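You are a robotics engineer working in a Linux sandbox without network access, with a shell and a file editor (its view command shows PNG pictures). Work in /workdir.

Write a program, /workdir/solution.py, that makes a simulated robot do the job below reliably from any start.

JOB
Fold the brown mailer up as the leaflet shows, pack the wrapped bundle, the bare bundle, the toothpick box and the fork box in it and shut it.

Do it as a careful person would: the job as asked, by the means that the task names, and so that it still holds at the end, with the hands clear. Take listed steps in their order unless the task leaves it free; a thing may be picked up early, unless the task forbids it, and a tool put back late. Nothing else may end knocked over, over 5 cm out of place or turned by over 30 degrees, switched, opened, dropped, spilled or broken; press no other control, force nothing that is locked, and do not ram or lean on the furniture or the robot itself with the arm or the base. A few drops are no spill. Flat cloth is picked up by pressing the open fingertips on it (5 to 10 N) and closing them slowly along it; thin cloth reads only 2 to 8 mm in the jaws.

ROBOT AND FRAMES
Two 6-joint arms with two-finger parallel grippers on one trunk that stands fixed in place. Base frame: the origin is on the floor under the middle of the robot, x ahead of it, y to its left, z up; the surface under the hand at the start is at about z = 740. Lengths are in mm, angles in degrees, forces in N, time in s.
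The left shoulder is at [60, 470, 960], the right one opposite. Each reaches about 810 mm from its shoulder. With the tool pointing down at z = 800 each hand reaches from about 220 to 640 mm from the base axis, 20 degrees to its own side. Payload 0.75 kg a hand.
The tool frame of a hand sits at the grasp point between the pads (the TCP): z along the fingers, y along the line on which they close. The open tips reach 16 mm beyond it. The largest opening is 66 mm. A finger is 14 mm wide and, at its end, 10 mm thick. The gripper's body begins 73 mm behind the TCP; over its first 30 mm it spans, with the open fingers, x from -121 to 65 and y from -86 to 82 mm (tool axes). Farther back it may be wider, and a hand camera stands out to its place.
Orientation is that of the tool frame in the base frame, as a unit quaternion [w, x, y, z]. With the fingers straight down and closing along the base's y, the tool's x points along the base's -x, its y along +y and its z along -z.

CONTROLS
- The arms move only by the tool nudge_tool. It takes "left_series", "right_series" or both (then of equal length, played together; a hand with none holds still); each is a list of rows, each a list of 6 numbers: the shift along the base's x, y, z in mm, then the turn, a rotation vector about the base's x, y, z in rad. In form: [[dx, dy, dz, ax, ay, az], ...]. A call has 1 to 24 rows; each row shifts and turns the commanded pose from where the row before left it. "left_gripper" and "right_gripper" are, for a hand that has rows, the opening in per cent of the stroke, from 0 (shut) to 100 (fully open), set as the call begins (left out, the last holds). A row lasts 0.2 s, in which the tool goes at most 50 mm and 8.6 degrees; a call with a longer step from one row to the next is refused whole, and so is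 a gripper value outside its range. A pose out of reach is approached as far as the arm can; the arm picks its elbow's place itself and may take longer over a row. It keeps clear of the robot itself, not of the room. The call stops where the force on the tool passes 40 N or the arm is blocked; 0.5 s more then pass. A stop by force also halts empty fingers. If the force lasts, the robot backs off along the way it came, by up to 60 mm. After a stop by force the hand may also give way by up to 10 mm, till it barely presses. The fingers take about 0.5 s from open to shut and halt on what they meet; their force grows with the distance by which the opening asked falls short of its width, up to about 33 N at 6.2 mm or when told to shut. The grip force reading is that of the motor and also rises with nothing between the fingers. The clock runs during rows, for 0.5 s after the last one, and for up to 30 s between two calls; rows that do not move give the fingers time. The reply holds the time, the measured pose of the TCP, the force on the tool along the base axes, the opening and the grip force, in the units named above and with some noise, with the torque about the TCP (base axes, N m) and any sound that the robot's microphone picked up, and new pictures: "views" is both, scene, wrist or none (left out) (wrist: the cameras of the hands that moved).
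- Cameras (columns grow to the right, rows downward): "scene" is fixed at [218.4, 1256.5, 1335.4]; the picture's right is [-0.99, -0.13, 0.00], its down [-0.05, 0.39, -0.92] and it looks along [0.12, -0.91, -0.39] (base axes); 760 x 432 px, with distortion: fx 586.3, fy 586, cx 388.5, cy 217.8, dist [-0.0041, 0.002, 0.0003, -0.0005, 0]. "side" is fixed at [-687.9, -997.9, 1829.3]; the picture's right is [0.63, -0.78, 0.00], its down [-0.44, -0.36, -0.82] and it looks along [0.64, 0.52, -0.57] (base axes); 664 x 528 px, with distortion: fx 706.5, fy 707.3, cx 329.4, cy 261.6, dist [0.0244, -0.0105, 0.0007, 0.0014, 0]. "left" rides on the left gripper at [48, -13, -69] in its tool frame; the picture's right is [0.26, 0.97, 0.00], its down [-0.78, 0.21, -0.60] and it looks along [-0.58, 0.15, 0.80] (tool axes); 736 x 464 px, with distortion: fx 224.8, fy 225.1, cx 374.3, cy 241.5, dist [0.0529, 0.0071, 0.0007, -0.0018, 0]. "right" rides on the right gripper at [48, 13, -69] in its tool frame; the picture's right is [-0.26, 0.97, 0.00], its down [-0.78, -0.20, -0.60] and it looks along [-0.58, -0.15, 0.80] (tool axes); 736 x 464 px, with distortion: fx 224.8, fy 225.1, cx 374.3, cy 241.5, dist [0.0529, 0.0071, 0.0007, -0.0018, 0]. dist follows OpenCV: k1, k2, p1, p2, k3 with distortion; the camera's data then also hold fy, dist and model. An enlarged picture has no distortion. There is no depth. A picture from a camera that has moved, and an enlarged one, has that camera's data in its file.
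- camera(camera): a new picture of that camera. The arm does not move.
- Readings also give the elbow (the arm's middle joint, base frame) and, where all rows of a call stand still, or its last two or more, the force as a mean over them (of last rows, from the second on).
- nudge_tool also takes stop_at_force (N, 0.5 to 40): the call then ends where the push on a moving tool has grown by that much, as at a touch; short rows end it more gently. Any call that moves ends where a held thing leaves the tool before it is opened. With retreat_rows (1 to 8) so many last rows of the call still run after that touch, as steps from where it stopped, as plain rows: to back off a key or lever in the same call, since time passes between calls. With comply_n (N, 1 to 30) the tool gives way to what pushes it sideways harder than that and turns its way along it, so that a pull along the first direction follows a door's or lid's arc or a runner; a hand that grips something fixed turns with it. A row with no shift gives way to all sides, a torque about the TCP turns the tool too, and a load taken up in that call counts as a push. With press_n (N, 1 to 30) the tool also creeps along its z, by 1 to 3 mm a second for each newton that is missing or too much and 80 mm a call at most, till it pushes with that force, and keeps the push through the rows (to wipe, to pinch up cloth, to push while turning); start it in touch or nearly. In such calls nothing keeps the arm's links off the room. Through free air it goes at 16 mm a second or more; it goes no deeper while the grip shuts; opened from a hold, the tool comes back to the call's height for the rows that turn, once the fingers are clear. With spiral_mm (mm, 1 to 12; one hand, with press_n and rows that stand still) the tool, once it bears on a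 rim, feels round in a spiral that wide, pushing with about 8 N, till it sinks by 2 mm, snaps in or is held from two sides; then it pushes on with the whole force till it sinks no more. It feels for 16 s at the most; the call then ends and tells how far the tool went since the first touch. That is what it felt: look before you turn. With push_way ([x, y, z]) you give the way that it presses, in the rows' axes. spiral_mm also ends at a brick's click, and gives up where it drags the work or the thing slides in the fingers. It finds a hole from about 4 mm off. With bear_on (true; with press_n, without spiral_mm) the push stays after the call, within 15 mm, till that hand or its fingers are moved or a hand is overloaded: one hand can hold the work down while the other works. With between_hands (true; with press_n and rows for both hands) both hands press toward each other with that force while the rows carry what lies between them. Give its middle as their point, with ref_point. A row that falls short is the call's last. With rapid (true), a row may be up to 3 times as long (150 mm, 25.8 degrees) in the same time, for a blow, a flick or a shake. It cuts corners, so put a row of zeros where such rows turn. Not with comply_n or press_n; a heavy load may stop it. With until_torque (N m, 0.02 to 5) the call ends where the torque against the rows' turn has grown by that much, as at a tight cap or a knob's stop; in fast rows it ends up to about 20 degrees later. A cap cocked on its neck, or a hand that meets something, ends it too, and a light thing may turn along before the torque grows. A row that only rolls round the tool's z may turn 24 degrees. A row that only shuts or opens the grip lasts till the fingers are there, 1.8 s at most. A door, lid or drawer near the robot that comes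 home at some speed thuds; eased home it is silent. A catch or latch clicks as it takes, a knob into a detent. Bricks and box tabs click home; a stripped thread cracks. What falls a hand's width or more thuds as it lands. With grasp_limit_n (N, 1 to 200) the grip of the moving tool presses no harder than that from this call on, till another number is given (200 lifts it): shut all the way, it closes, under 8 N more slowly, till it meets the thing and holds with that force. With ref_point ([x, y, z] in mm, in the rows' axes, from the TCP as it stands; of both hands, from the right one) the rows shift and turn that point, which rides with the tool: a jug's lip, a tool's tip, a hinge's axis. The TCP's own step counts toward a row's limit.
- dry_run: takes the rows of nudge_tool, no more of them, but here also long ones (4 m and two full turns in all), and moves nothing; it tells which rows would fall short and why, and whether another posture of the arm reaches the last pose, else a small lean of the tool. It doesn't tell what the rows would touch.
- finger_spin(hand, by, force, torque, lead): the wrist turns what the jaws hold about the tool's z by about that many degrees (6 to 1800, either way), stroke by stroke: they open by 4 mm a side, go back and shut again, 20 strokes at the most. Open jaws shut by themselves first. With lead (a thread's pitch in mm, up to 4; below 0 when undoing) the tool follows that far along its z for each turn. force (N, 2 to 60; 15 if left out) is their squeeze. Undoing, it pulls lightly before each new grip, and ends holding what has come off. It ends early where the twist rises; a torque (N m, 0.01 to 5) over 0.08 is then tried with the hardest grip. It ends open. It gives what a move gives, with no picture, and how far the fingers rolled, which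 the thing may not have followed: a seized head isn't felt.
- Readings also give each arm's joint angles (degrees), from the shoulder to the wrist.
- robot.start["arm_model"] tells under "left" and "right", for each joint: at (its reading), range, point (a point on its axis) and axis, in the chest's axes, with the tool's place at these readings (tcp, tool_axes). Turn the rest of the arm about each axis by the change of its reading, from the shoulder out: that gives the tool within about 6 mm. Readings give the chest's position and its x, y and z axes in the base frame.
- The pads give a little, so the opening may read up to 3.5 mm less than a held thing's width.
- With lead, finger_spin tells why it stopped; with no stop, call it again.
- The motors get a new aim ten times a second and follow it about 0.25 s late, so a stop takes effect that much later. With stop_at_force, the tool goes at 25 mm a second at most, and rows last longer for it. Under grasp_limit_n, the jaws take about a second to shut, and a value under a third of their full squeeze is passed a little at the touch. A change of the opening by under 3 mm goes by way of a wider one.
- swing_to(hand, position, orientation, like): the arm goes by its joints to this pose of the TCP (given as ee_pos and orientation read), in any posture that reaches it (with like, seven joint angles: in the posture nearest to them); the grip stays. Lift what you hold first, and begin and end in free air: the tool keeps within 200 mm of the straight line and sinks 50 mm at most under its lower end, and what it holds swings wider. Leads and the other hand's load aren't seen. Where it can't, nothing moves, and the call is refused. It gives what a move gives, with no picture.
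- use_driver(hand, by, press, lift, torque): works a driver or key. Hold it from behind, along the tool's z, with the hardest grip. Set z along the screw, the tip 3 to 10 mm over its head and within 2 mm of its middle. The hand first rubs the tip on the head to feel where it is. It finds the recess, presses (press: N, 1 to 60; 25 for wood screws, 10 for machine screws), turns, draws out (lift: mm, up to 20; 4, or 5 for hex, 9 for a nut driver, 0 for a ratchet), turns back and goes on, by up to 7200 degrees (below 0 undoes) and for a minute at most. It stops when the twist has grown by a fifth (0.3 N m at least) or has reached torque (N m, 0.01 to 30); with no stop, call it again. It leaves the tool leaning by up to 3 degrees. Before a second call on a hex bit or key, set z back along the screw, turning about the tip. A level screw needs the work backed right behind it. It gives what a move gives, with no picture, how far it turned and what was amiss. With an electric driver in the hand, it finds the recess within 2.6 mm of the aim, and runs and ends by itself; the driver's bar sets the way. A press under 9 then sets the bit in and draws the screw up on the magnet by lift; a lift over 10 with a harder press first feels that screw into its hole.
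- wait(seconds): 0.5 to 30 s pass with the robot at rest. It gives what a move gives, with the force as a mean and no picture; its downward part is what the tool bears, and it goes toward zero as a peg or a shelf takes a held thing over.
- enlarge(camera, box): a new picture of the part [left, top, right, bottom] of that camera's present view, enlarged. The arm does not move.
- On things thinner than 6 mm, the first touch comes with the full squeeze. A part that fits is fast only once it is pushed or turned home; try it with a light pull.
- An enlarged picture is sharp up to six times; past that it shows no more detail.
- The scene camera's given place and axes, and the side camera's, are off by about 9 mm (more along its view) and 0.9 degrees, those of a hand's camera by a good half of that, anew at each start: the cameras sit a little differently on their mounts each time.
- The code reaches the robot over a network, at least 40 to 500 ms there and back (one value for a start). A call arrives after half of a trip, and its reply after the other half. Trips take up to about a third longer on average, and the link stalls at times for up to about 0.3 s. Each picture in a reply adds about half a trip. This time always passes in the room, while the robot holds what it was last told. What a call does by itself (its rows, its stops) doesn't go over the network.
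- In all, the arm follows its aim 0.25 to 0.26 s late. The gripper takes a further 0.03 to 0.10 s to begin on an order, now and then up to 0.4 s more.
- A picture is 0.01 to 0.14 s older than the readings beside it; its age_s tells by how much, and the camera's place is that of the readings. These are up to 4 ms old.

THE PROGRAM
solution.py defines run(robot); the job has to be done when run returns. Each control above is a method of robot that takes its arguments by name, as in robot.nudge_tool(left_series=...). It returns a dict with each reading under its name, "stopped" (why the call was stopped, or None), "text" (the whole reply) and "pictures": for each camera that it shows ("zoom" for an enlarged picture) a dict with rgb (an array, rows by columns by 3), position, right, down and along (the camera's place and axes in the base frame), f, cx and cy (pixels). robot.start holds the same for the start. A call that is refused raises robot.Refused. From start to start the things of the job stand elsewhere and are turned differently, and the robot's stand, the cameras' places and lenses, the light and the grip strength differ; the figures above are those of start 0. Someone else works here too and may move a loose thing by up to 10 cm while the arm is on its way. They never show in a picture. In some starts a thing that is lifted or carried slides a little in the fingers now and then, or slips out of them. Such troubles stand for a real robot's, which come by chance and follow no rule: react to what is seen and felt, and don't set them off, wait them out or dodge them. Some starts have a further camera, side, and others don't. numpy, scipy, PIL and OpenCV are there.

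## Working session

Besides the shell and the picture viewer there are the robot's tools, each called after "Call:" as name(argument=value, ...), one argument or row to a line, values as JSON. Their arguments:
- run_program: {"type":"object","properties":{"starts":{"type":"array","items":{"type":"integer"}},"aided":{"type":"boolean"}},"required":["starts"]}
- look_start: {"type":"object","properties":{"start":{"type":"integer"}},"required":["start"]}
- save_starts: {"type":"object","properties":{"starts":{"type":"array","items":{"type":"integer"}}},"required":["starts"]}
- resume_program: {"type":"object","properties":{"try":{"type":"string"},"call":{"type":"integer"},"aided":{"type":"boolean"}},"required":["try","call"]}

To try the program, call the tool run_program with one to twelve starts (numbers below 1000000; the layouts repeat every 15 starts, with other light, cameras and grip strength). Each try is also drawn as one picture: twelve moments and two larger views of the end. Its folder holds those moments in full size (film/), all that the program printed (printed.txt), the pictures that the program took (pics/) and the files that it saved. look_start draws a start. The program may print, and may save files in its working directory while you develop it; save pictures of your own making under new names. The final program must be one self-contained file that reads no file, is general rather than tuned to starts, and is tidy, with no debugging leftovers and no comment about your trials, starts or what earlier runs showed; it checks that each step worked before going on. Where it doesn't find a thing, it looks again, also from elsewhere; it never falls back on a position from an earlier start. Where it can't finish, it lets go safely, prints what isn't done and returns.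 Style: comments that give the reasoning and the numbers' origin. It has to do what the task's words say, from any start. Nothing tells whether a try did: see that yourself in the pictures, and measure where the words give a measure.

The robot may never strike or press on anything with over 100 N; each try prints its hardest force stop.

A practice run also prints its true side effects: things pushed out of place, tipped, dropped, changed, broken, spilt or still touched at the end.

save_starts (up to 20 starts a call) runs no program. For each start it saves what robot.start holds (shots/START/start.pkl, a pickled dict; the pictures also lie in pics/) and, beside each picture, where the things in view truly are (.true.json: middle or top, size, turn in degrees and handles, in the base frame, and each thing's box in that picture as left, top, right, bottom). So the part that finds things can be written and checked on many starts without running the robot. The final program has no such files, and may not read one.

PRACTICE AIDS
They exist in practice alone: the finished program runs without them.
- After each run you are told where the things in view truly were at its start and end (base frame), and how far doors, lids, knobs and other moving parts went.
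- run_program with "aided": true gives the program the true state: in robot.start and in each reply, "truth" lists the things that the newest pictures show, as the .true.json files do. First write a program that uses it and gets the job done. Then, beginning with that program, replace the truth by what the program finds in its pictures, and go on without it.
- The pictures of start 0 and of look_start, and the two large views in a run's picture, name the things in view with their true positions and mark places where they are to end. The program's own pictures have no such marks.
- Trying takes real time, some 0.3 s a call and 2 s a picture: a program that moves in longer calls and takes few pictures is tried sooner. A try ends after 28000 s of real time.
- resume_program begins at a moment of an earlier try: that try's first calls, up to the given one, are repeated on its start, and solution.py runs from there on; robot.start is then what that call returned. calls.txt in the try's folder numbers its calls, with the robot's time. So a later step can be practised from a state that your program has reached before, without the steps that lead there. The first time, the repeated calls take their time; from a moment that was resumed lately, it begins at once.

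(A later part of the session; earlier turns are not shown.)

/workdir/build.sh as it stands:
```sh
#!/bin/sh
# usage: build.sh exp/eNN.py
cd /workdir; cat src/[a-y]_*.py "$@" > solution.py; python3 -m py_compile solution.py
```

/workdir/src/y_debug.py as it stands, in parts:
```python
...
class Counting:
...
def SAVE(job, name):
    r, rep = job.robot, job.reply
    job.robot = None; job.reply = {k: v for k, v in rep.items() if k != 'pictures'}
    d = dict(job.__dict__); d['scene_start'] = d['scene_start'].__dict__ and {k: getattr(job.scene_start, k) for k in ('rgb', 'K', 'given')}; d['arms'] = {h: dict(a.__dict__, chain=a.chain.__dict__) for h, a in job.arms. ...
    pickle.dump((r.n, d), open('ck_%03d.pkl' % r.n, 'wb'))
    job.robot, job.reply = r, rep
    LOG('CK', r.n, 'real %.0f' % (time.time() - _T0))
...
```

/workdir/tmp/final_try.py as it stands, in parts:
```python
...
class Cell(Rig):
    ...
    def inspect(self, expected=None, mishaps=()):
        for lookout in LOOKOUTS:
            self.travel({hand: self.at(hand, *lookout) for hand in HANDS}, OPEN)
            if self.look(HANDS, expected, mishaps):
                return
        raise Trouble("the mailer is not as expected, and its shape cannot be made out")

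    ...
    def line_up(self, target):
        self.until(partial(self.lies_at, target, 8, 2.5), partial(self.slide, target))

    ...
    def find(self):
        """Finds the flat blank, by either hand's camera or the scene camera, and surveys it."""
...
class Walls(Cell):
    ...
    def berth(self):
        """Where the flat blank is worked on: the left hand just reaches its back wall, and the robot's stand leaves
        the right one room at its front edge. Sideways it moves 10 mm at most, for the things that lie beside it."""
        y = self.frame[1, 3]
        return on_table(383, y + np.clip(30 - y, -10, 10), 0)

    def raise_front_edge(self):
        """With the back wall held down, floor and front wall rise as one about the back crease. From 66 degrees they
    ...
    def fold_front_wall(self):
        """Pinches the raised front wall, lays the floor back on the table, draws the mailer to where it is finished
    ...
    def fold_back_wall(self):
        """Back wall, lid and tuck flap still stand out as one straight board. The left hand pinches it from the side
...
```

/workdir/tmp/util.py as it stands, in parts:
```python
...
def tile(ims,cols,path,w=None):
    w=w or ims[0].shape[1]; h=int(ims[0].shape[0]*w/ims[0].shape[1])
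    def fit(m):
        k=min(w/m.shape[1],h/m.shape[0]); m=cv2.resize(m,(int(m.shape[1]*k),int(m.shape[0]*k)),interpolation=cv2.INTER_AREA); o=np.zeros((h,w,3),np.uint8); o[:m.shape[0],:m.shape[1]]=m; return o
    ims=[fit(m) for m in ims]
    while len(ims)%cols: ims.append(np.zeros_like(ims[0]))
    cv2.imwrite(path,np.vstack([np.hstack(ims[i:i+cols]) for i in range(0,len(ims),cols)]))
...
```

View /workdir/tmp/p.png

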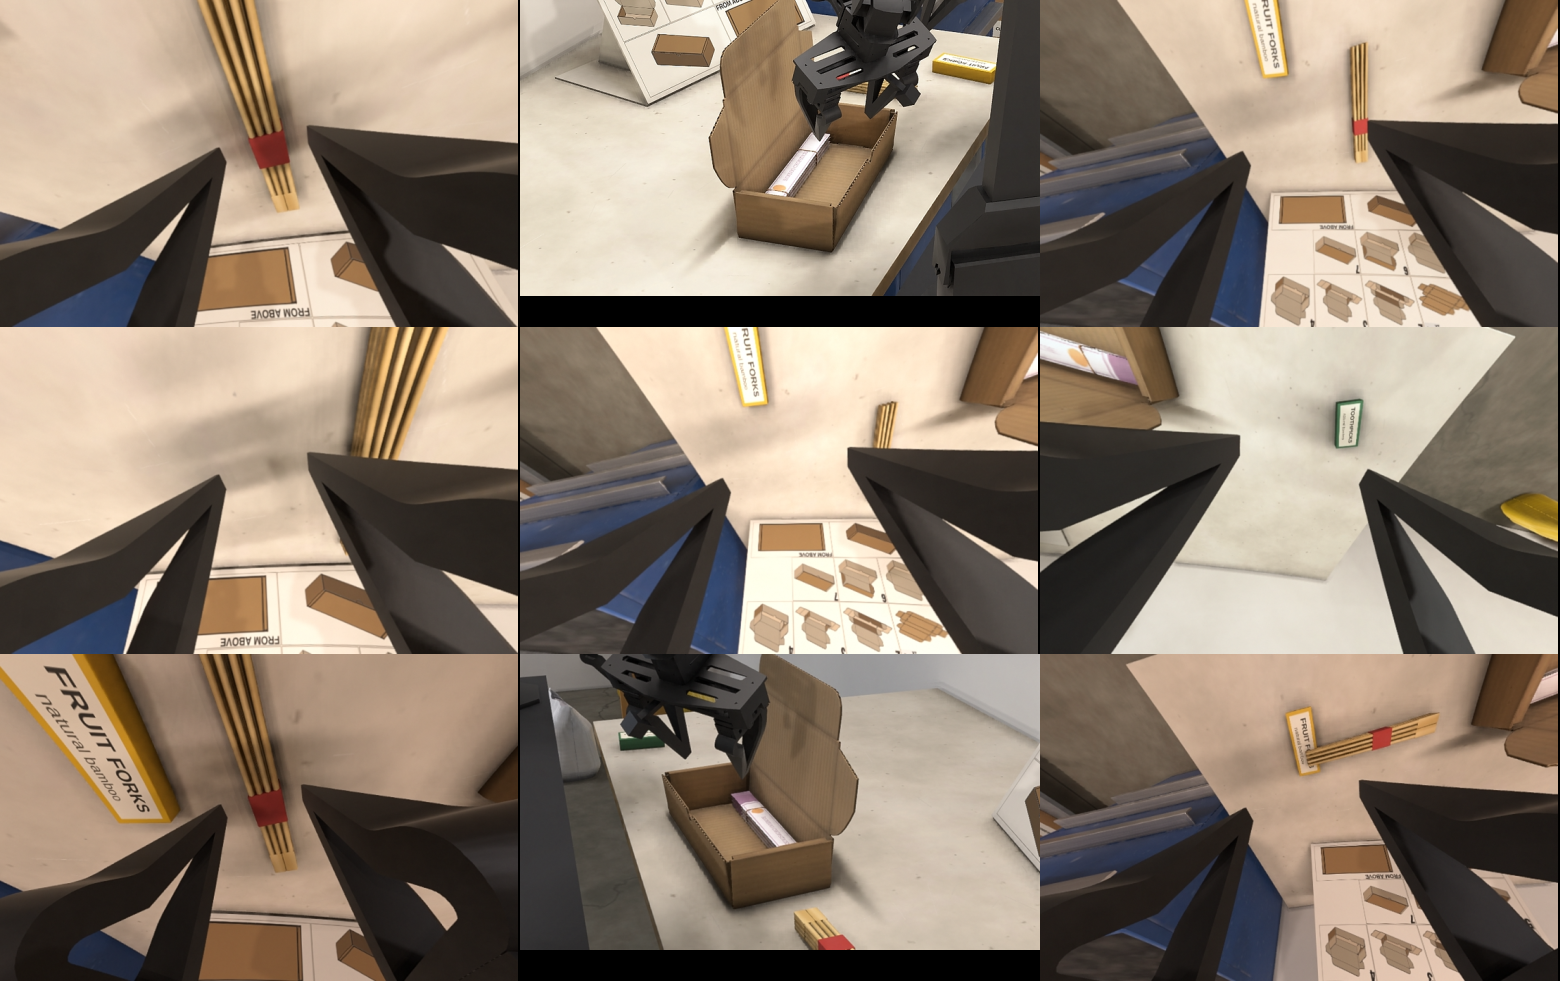

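```bash
cd /workdir; for d in runs/084_* runs/082_*; do awk '/STEP fold the front/{f=1} /STEP fold the left ears/{f=0} f' $d/log.txt | grep -A3 '^pinch' | tail -4 | grep -v '^CK' | cut -c1-110 | tr '\n' '#' ; echo; done | sed 's/LOOK #[0-9]* //'
```

```text
pinch 2.00 front=77 | 361,33,746/4/3#back=86 lid=7 tuck=-5 | 362,34,741/3/0#0.018 [366.8 32.3] 4.4 err [0.6 0.3] 0.2 front=77/76 back=78/78 rock=0/-99 | back=78 lid=1 tuck=-1 | #
pinch 1.90 front=77 | 356,17,746/4/2#back=85 lid=7 tuck=-6 | 361,16,741/3/0#0.017 [374.3 18.1] 4.8 err [0.9 0.3] 0.1 front=76/77 back=78/78 rock=0/-99 | Louter=1 back=78 lid=1 t#
pinch 2.10 | 352,20,747/4/4#back=86 lid=7 tuck=-4 | 352,20,741/3/0#0.009 [367.3 17.3] 4.2 err [0.4 -0.1] -0.0 front=76/76 back=77/77 rock=0/-99 | Router=0 back=77 lid=1#
pinch 1.60 tuck=-1 | 359,49,744/4/1#front=77 back=86 lid=6 tuck=-4 | 355,50,741/3/0#0.011 [363.6 48.9] 4.0 err [0.8 -0.4] 0.1 front=77/77 back=76/76 rock=0/-99 | Louter=1 back=76 lid=1 #
pinch 1.90 front=78 | 360,39,746/4/2#back=84 lid=7 tuck=-4 | 365,37,741/3/0#0.006 [372.2 34.2] 5.0 err [0.1 0.1] -0.0 front=77/77 back=77/77 rock=0/-99 | Louter=1 back=77 lid=1 #
pinch 1.70 | 357,-2,746/4/3#back=86 lid=7 tuck=-4 | 358,-1,741/2/0#0.008 [369.4 0.8] 5.1 err [1.0 0.5] -0.4 front=75/76 back=78/78 rock=0/-99 | Louter=1 front=76 back=7#
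pinch 1.90 front=77 | 352,12,746/4/3#back=85 lid=7 tuck=-4 | 352,11,741/3/0#0.012 [367.9 15.8] 4.3 err [0.8 0.1] 0.0 front=77/77 back=77/77 rock=0/-99 | Louter=1 back=77 lid=1 t#
pinch 2.00 | 353,22,746/4/3#back=86 lid=7 tuck=-4 | 354,20,741/2/0#0.007 [362.8 25.5] 3.6 err [0.9 -0.3] -0.0 front=76/77 back=77/77 rock=0/-99 | back=77 lid=1 tuck=-1 #
pinch 1.90 tuck=-1 | 359,28,747/4/3#back=84 Router=1 lid=7 tuck=-6 | 369,28,741/3/0#0.017 [379.1 32.0] 5.1 err [0.9 0.0] 0.1 front=76/76 back=78/78 rock=0/-99 | back=78 Router=0 lid=1 t#
pinch 1.60 front=77 tuck=-1 | 358,55,746/4/3#back=84 lid=7 tuck=-6 | 364,54,741/3/0#0.019 [369.9 52.3] 4.7 err [1.3 -2.4] -0.0 front=76/77 back=77/77 rock=0/-99 | back=77 lid=0 tuck=-1 #
pinch 2.00 #front=77 back=85 lid=7 tuck=-5 | 367,32,741/2/0#0.022 [375.2 32.3] 5.0 err [1.5 0.9] 0.2 front=76/77 back=78/77 rock=0/-99 | Louter=1 back=77 lid=1 t#
pinch 2.00 | 364,32,746/3/4#back=85 lid=7 tuck=-4 | 371,29,741/3/0#0.014 [377.5 26.9] 4.6 err [1.0 -0.3] 0.2 front=75/76 back=78/78 rock=0/-99 | back=78 Louter=1 lid=1 #
pinch 2.00 | 359,49,744/4/2#front=77 back=86 lid=7 tuck=-4 | 362,48,741/3/0#0.017 [367.2 48.8] 4.2 err [0.4 -0.3] 0.1 front=77/77 back=77/77 rock=0/-99 | back=77 lid=1 tuck=-2 |#
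pinch 2.00 | 360,39,746/4/3#front=77 back=85 lid=7 tuck=-4 | 363,39,741/3/0#0.009 [368.0 36.5] 5.0 err [0.8 0.0] 0.0 front=76/77 back=78/77 rock=0/-99 | back=77 lid=1 tuck=-1 | #
pinch 1.90 | 361,-2,746/4/3#back=85 Router=1 lid=7 tuck=-5 | 365,-1,741/3/0#0.011 [375.7 -0.1] 5.1 err [0.9 0.3] -0.3 front=76/76 back=78/78 rock=0/-99 | back=78 Router=0 lid=1 #
pinch 1.60 | 352,12,745/4/2#back=84 lid=7 tuck=-5 | 357,12,741/3/0#0.012 [371.3 13.0] 4.8 err [0.6 -0.3] -0.0 front=78/77 back=77/77 rock=0/-99 | back=77 lid=1 tuck=-1 #
pinch 2.00 | 353,20,745/3/2#front=77 back=87 lid=7 tuck=-4 | 351,21,741/2/0#0.008 [362.3 24.9] 3.7 err [0.6 0.1] -0.0 front=78/77 back=76/76 rock=0/-99 | Louter=1 back=76 lid=1 #
pinch 2.10 | 357,32,746/4/3#back=82 lid=7 tuck=-6 | 376,33,741/2/0#0.003 [385.8 38.1] 5.1 err [1.3 0.3] -0.2 front=75/76 back=79/78 rock=0/-99 | back=78 lid=0 Lback_ear#
pinch 1.40 | 358,54,745/4/3#back=85 lid=7 tuck=-4 | 362,52,741/4/0#0.012 [367.0 54.3] 4.9 err [0.5 -0.6] -0.1 front=77/77 back=77/76 rock=0/-99 | back=76 lid=1 tuck=-1 #
pinch 1.70 | 362,31,745/3/2#back=86 lid=7 tuck=-5 | 363,30,741/2/0#0.007 [367.2 31.6] 4.2 err [1.2 1.0] 0.0 front=76/77 back=77/77 rock=0/-99 | Louter=1 back=77 lid=1 t#
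pinch 2.00 | 364,30,744/4/1#front=77 back=83 lid=7 tuck=-5 | 369,28,741/3/0#0.005 [375.4 25.8] 5.0 err [1.5 0.6] -0.0 front=76/77 back=78/77 rock=0/-99 | Louter=1 back=77 lid=1 #
pinch 1.90 | 360,7,746/4/3#back=85 lid=7 tuck=-5 | 366,8,741/3/0#0.011 [377.7 8.0] 5.1 err [1.0 -0.0] -0.0 front=75/76 back=78/78 rock=0/-99 | Rback_ear=-1 Louter=1 L#
pinch 1.70 | 354,16,746/4/3#Louter=0 back=85 lid=7 tuck=-5 | 356,14,741/3/0#0.011 [367.4 15.2] 4.0 err [0.6 -0.3] 0.1 front=77/77 back=77/77 rock=0/-99 | Louter=1 back=77 lid=0 #
```

```bash
cd /workdir; ls runs/085_start3*/film | grep -E '_2[0-9][0-9]s|:' | tr '\n' ' '; echo; d=runs/084_start331; awk '/STEP fold the front/{f=1} /STEP fold the left ears/{f=0} f' $d/log.txt | cut -c1-200; grep -h "back=1[0-9][0-9]" runs/0[3-8]*/log.txt | head -5 | cut -c1-220
```

```text
runs/085_start343/film: runs/085_start344/film: 04_225s.png runs/085_start345/film: 04_238s.png runs/085_start346/film: 04_221s.png runs/085_start347/film: 04_229s.png runs/085_start348/film: 04_215s.png runs/085_start349/film: 07_207s.png 08_268s.png runs/085_start350/film: 04_216s.png runs/085_start351/film: 04_210s.png runs/085_start352/film: runs/085_start353/film: 04_219s.png runs/085_start354/film: 04_275s.png 
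STEP fold the front and back walls t=48
butt -1.77 0.25
lift -0.39 front=1 back=5 | 381,33,746/0/5
LOOK #47 0.018 [380.8 32.3] 0.2 back=33/32 rock=33/-99 | back=32 lid=1 | 389,33,772/0/33
pinch 3.90 front=23 back=28 | 387,33,768/0/28
LOOK #62 0.069 [360.4 30.7] 4.0 err [-0.5 -0.9] 0.1 front=82/77 back=28/30 | front=77 back=30 | 361,33,745/4/3
pinch 2.00 front=77 | 361,33,746/4/3
back=86 lid=7 tuck=-5 | 362,34,741/3/0
LOOK #87 0.018 [366.8 32.3] 4.4 err [0.6 0.3] 0.2 front=77/76 back=78/78 rock=0/-99 | back=78 lid=1 tuck=-1 | 366,33,741/5/0
CK 87 real 508
```

```bash
cd /workdir; python3 - <<'EOF'
exec(open('/workdir/tmp/util.py').read())
def crop(m): h,w=m.shape[:2]; return m[int(.1*h):int(.85*h),int(.12*w):int(.7*w)]
tile([crop(cv2.imread(p)) for p in ('runs/085_start354/film/04_275s.png','runs/085_start345/film/04_238s.png','runs/085_start349/film/08_268s.png')],3,'tmp/p.png',500)
EOF
grep -n " wait" runs/085_start354/calls.txt | sed -n 3,6p;  grep -n " wait" runs/085_start345/calls.txt | sed -n 3,6p; grep -h -o "back=[0-9]* [^|]*" runs/03[3-5]*/log.txt | head -30 | tr '\n' ';' | cut -c1-900
```

```text
56:56 185.9 s wait
75:75 274.7 s wait
76:76 285.4 s wait
96:96 344.1 s wait
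56:56 185.2 s wait
75:75 274.8 s wait
76:76 285.6 s wait
96:96 345.8 s wait
```

View /workdir/tmp/p.png

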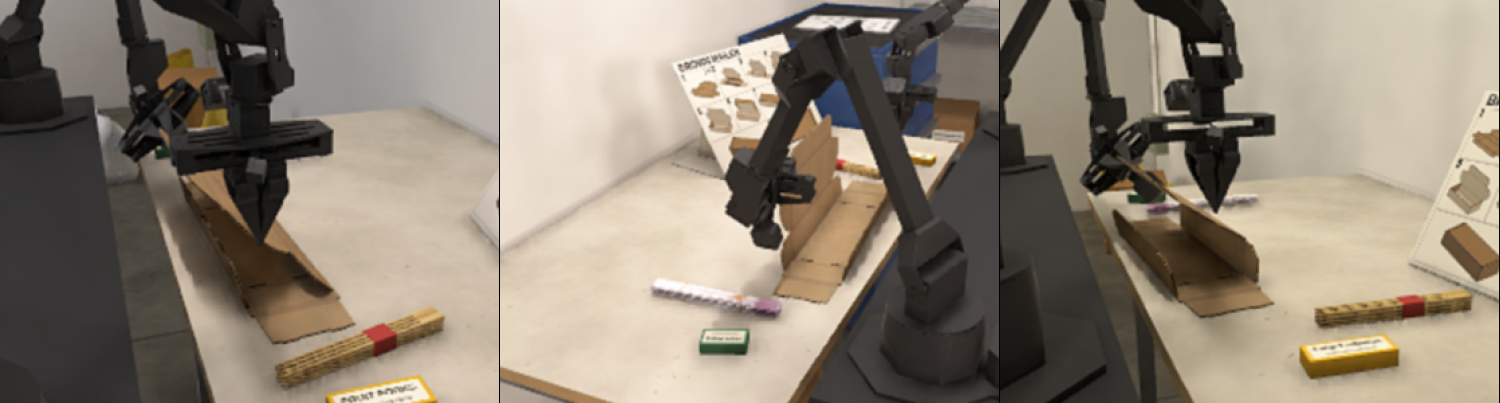

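```bash
cd /workdir; python3 - <<'EOF'
exec(open('/workdir/tmp/util.py').read())
def crop(m): h,w=m.shape[:2]; return cv2.resize(m[int(.25*h):int(.8*h),int(.2*w):int(.55*w)],None,fx=3,fy=3,interpolation=cv2.INTER_CUBIC)
L=[p for p in glob.glob('runs/08[2345]_*/film/*_2[5-8][0-9]s.png')]; print(L)
tile([crop(cv2.imread(p)) for p in ['runs/085_start354/film/04_275s.png']+[p for p in L if '354' not in p and '349' not in p][:2]],3,'tmp/p.png',600)
EOF
sed -n 1,60p runs/034_start4/log.txt | cut -c1-170 | tail -32
```

```text
['runs/082_start320/film/04_251s.png', 'runs/085_start354/film/04_275s.png', 'runs/085_start349/film/08_268s.png', 'runs/082_start319/film/06_279s.png']
pinch 2.80 back=25.9 lid=1.0 front=26.1 Router=0.7 Llid_wing=0.3 Louter=0.8 | 387,54,766/-9/26
PEEK moved [-1.6 -0.4] -0.1 front=79.7 Router=0.6 Rback_ear=0.4 back=31.5 | 359,58,743/4/1
CHECKPOINT B call 39 real 101
tuck_flap=-3.4 Rlid_wing=0.4 lid=7.5 front=77.6 | 359,57,741/3/0
PEEK moved [2.2 -0.9] -0.3 tuck_flap=-1.4 Rlid_wing=0.4 lid=1.3 Louter=0.7 | 362,57,741/4/0
SNAP 1 C tuck_flap=-1.4 Rlid_wing=0.4 lid=1.3 Louter=0.7 | 362,57,741/4/0 L [2.2 -1.8 0.3] op49.8 R [-2.1 -2.4 3.2] op0.1
CHECKPOINT C call 61 real 221
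```

View /workdir/tmp/p.png

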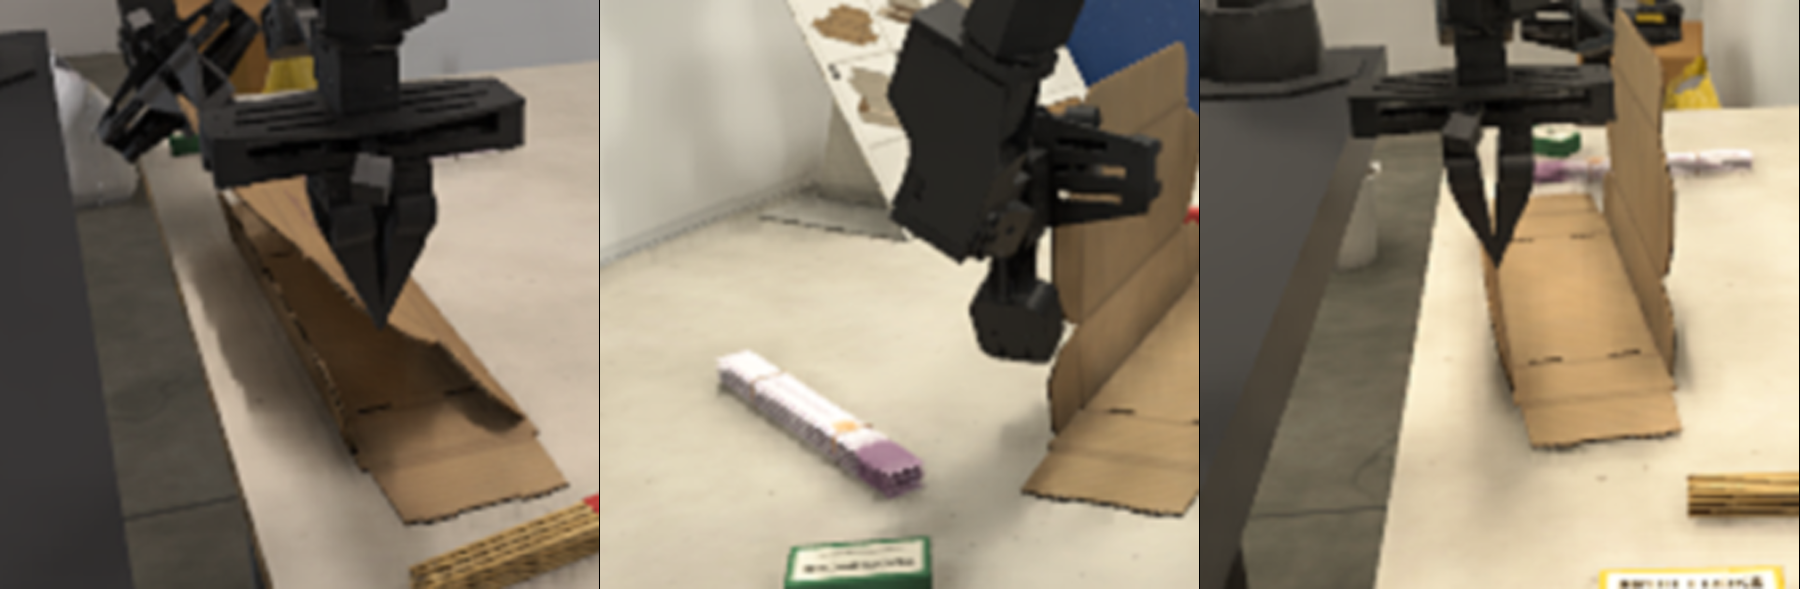

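```bash
cd /workdir; cat > exp/e90.py <<'EOF'


def go(robot):
    QUIET[0]=1; CHECK[0]=0
    j=Job(Counting(robot)); j.find(); j.line_up(j.berth())
    j.raise_front_edge(); j.fold_front_wall(); SAVE(j,''); QUIET[0]=0
    j.fold_back_wall(); QUIET[0]=1
    j.inspect({"front": 77.0, "back": 77.0, "rock": 0.0}); SAVE(j,'')
EOF
./build.sh exp/e90.py
```

```text
(no output)
```

Call:
run_program(
  starts=[349],
  aided=true,
)

```text
start 349: the program ran to its end; ended at 304 s after 87 calls; force stops 0; side effects: none; picture: runs/086_start349/film.png
truly, at the start (base frame, mm): brown mailer middle [379.0, 57.0, 741.0], turned -99.0 degrees; wrapped bundle middle [453.0, 364.0, 750.0], turned -85.0 degrees; brown mailer inside top [383.0, 56.0, 743.0], turned -99.0 degrees; bare bundle middle [526.0, -305.0, 750.0], turned -96.0 degrees; toothpick box middle [355.0, 470.0, 750.0], turned -35.0 degrees; fork box middle [414.0, -402.0, 750.0], turned -6.0 degrees; brown mailer left outer wall middle [406.0, 221.0, 741.0], turned to 0.0 degrees (shut 90.0, open 0.0); brown mailer left front ear middle [323.0, 226.0, 741.0], turned to -0.0 degrees (shut 90.0, open 0.0); brown mailer left wall top middle [411.0, 252.0, 741.0], turned to 0.0 degrees (shut 90.0, open 0.0); brown mailer left inner wall middle [416.0, 283.0, 741.0], turned to 0.0 degrees (shut 90.0, open 0.0); brown mailer left back ear middle [486.0, 199.0, 741.0], turned to 0.0 degrees (shut 90.0, open 0.0); brown mailer front wall middle [296.0, 70.0, 741.0], turned to -0.0 degrees (shut 90.0, open 0.0); brown mailer right wall top middle [347.0, -138.0, 741.0], turned to 0.0 degrees (shut 90.0, open 0.0); brown mailer right outer wall middle [352.0, -107.0, 741.0], turned to 0.0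 degrees (shut 90.0, open 0.0); brown mailer right inner wall middle [342.0, -169.0, 741.0], turned to 0.0 degrees (shut 90.0, open 0.0); brown mailer back wall middle [462.0, 43.0, 741.0], turned to -0.0 degrees (shut 90.0, open 0.0)
truly, at the end (base frame, mm): brown mailer middle [364.0, 50.0, 741.0], turned -86.0 degrees; wrapped bundle middle [453.0, 364.0, 750.0], turned -85.0 degrees; brown mailer inside top [368.0, 51.0, 743.0], turned -86.0 degrees; bare bundle middle [526.0, -305.0, 750.0], turned -96.0 degrees; toothpick box middle [355.0, 470.0, 750.0], turned -35.0 degrees; fork box middle [414.0, -402.0, 750.0], turned -6.0 degrees; brown mailer left front ear middle [290.0, 204.0, 768.0], turned to -0.0 degrees (shut 90.0, open 0.0); brown mailer right front ear middle [314.0, -112.0, 768.0], turned to -0.0 degrees (shut 90.0, open 0.0); brown mailer left lid wing middle [433.0, 203.0, 850.0], turned to 0.3 degrees (shut 90.0, open 0.0); brown mailer right lid wing middle [455.0, -90.0, 850.0], turned to 0.1 degrees (shut 90.0, open 0.0); brown mailer left outer wall middle [351.0, 216.0, 742.0], turned to 0.2 degrees (shut 90.0, open 0.0); brown mailer right outer wall middle [376.0, -115.0, 742.0], turned to 0.1 degrees (shut 90.0, open 0.0); brown mailer left wall top middle [349.0, 248.0, 742.0], turned to -0.0 degrees (shut 90.0, open 0.0); brown mailer right wall top middle [378.0, -147.0, 742.0], turned to -0.0 degrees (shut 90.0, open 0.0); brown mailer left back ear middle [414.0, 213.0, 768.0], turned to 0.0 degrees (shut 90.0, open 0.0); brown mailer left inner wall middle [347.0, 279.0, 742.0], turned to -0.0 degrees (shut 90.0, open 0.0)
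truly, parts that move: brown mailer left outer wall turns from 90 (shut) to 0 (open) degrees: 0 at the start, 0 to 0.8 on the way, 0.2 at the end; brown mailer left front ear turns from 90 (shut) to 0 (open) degrees: -0 at the start, -0 to -0 on the way, -0 at the end; brown mailer left wall top turns from 90 (shut) to 0 (open) degrees: 0 at the start, 0 to 0 on the way, -0 at the end; brown mailer left inner wall turns from 90 (shut) to 0 (open) degrees: 0 at the start, 0 to 0 on the way, -0 at the end; brown mailer left back ear turns from 90 (shut) to 0 (open) degrees: 0 at the start, 0 to 0.1 on the way, 0 at the end; brown mailer front wall turns from 90 (shut) to 0 (open) degrees: -0 at the start, -0 to 130.8 on the way, 77.1 at the end; brown mailer right wall top turns from 90 (shut) to 0 (open) degrees: 0 at the start, 0 to 0 on the way, -0 at the end; brown mailer right outer wall turns from 90 (shut) to 0 (open) degrees: 0 at the start, 0 to 1 on the way, 0.1 at the end
```

```bash
cd /workdir; cp bak/c14a/solution.py solution.py; cut -c1-230 runs/086_start349/log.txt
```

```text
find 0.94
mount 1.00 [1.8 -1.7 3.2 -0.5 0.1 0.2]
mount 1.00 [0.7 -0.5 4.3 -0.2 -0.1 0.6]
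survey 11 [1.7 2.1 0.8 1.3 2.6 1.5 1.9 1.8 1.6 1.2 2.5] [381.5 57.5] -9.40 [-1.1 0.2 -0.4 2.0 0.5 -1.1] [-1.9 -0.3 0.6 4.5 -0.2 -3.7]
bias [2.5 0.7] -0.20
CK 19 real 66
STEP slide t=28
clamp -0.21 -0.70 [0.2 -0.3 0.2] [0.6 0.7 0.1]
LOOK #28 0.002 [383.3 49.1] -0.4 err [0.1 -0.3] 0.0 | | 381,49,742/0/0
CK 28 real 96
butt 1.38 2.70
lift -0.46 back=4 | 383,47,745/0/4
LOOK #47 0.029 [386.5 50.8] -0.2 back=33/32 rock=33/-99 | front=1 back=32 lid=1 | 391,47,772/0/33
pinch 2.90 front=25 back=28 | 389,47,768/0/28
CK 58 real 350
  #59 t=196.1 L [124.5 207.5 161.6] err [-78.8 57.5 46.4] F [-1 -1 3] op 59.6 R [-60.4 -93.4 32.8] err [0.4 1.6 1.3] F [6 8 -6] op 2.7 Louter=1 front=78 back=30 | 359,48,743/4/2
  #60 t=199.6 L [203.4 150.0 113.9] err [0.0 0.0 -1.2] F [-11 3 7] op 59.6 R [-60.6 -93.3 33.3] err [0.2 1.7 1.8] F [4 7 -5] op 2.7 | 359,48,744/4/2
LOOK #62 0.025 [361.0 50.6] 4.2 err [-0.5 1.9] 0.2 front=81/78 back=28/30 | 
  #63 t=204.2 L [210.6 101.9 105.7] err [1.2 -0.1 -1.1] F [13 -2 -10] op 59.6 R [-60.9 -92.9 34.2] err [0.1 1.8 2.7] F [3 6 -5] op 2.7 front=77 lid=0 | 359,48,744/4/3
  #64 t=206.1 L [210.1 101.9 106.2] err [0.6 -0.1 -0.6] F [14 -2 -4] op 2.0 R [-61.0 -92.9 34.5] err [0.0 1.8 3.0] F [3 4 -5] op 2.7 lid=1
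pinch 2.00 
  #65 t=207.8 L [210.1 102.0 106.5] err [0.6 -0.0 -0.3] F [13 -2 -4] op 2.0 R [-60.0 -93.2 34.9] err [1.0 1.5 3.4] F [4 7 -4] op 23.6 | 359,48,742/4/0
  #66 t=209.1 L [210.0 101.9 106.8] err [0.5 -0.1 0.0] F [11 -2 -4] op 2.0 R [-70.0 -106.1 83.3] err [0.4 0.3 -1.1] F [6 11 -5] op 23.6 
  #67 t=213.9 L [209.8 101.8 107.9] err [0.3 -0.2 1.1] F [8 -2 -2] op 2.0 R [-0.0 -39.6 86.6] err [-0.0 0.4 1.6] F [-7 -16 0] back=34
  #68 t=215.2 L [209.8 101.7 108.2] err [0.4 -0.3 1.4] F [8 -2 -8] op 2.0 R [0.5 -23.0 29.9] err [0.5 2.0 1.9] F [-6 -13 3] 
  #69 t=218.0 L [209.2 100.8 108.4] err [-0.2 -1.2 1.6] F [6 -2 -8] op 2.0 R [0.4 -21.9 5.2] err [0.4 3.1 2.2] F [5 6 14] back=35 tuck=-1 | 359,48,741/4/0
  #70 t=223.7 L [92.5 100.8 184.4] err [37.7 -1.2 -3.6] F [12 -5 -8] op 2.0 R [-0.3 -22.0 5.2] err [-0.3 3.0 2.2] F [4 5 15] back=74 lid=7
  #71 t=225.6 L [56.3 100.7 188.1] err [1.6 -1.3 0.1] F [12 -6 -7] op 2.0 R [-0.4 -22.0 5.2] err [-0.4 3.0 2.2] F [4 6 14] back=85 | 358,48,741/4/0
  #72 t=227.3 L [55.0 100.7 188.6] err [0.2 -1.3 0.6] F [5 -4 0] op 2.0 R [-0.5 -22.0 5.4] err [-0.5 3.0 2.4] F [-9 -18 6] 
  #73 t=232.9 L [54.5 101.2 188.6] err [-0.3 -0.8 0.6] F [4 -3 1] op 2.0 R [-60.2 -258.9 128.7] err [-0.2 1.1 -1.3] F [8 10 -2] | 357,48,741/4/0
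  #74 t=238.6 L [-73.7 100.8 134.1] err [-1.4 -1.2 -3.3] F [3 -2 8] op 2.0 R [-60.7 -260.4 129.0] err [-0.7 -0.4 -1.0] F [5 7 -3] tuck=-4 | 361,49,741/4/0

  #77 t=285.7 L [68.4 103.1 188.3] err [-18.8 1.1 3.0] F [-7 1 12] op 2.0 R [-59.6 -260.4 132.9] err [0.4 -0.4 2.9] F [2 2 -2] Louter=0 back=87 lid=2 tuck=-3 | 364,50,742/4/0
  #78 t=287.0 L [87.8 103.0 186.3] err [0.6 1.0 1.0] F [-7 1 9] op 2.0 R [-59.6 -260.4 133.0] err [0.4 -0.4 3.0] F [1 2 -2] back=82 lid=1 | 365,50,742/4/0
  #79 t=288.2 L [88.6 103.4 186.1] err [1.4 1.4 0.8] F [-8 0 5] op 2.0 R [-59.6 -260.4 133.1] err [0.4 -0.4 3.1] F [2 2 -1] | 364,50,741/4/0
  #80 t=290.9 L [88.8 103.3 186.1] err [1.7 1.3 0.8] F [-3 0 1] op 49.5 R [-59.6 -260.1 133.5] err [0.4 -0.1 3.5] F [0 2 -2] back=77 tuck=-1
  #81 t=292.2 L [87.9 161.9 185.1] err [0.8 -0.1 -0.2] F [9 -2 -8] op 49.5 R [-59.6 -260.1 133.6] err [0.4 -0.1 3.6] F [2 2 -1] 
  #82 t=293.9 L [-11.0 221.7 185.0] err [1.9 -0.3 -0.3] F [7 -1 -10] op 49.5 R [-59.6 -260.1 133.6] err [0.4 -0.1 3.6] F [2 1 -1] 
LOOK #87 0.003 [366.8 51.1] 4.2 err [0.7 0.3] 0.1 front=76/77 back=77/77 rock=0/-99 | 
CK 87 real 558
```

```bash
cd /workdir && ls && ls runs | tail -20 && cmp solution.py bak/c14a/solution.py && echo same && wc -l src/*.py
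```

```text
__pycache__
bak
build.sh
exp
final.py
pics
runs
shots
solution.py
src
start0
tmp
084_start336
084_start337
084_start338
084_start339
084_start340
084_start341
084_start342
085_start343
085_start344
085_start345
085_start346
085_start347
085_start348
085_start349
085_start350
085_start351
085_start352
085_start353
085_start354
086_start349
same
   140 src/a_math.py
    82 src/b_kin.py
   106 src/c_mailer.py
    89 src/d_view.py
   132 src/e_fit.py
   131 src/e_shape.py
   131 src/e_things.py
   169 src/f_arm.py
    87 src/g_calib.py
   221 src/h_job.py
   201 src/i_walls.py
   152 src/j_sides.py
   175 src/k_pack.py
   224 src/l_lid.py
    29 src/m_main.py
    58 src/x_geom.py
   128 src/y_debug.py
  2255 total
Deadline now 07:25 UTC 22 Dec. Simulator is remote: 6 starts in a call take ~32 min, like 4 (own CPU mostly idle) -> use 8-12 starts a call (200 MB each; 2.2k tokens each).
Run 078: 300, 302, 303 done; 301, 308 blank pushed 75 mm in the front lift; 305 box dragged while packing.
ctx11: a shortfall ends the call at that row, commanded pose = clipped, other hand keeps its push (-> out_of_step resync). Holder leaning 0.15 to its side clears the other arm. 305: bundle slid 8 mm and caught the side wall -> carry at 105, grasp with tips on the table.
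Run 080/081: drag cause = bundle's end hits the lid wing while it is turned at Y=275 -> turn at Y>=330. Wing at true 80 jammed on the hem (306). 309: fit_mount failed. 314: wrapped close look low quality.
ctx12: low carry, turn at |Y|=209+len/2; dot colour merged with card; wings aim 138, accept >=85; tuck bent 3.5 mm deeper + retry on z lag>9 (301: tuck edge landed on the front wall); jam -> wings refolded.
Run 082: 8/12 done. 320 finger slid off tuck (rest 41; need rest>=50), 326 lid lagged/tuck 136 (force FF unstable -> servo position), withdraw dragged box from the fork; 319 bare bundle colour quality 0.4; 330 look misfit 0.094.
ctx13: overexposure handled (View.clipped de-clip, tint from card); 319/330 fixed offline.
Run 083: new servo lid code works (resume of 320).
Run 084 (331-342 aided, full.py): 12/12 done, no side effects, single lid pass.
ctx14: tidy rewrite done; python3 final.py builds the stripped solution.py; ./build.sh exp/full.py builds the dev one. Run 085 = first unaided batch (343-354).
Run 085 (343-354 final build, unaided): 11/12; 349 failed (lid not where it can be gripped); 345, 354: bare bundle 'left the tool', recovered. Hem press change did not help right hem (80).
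```

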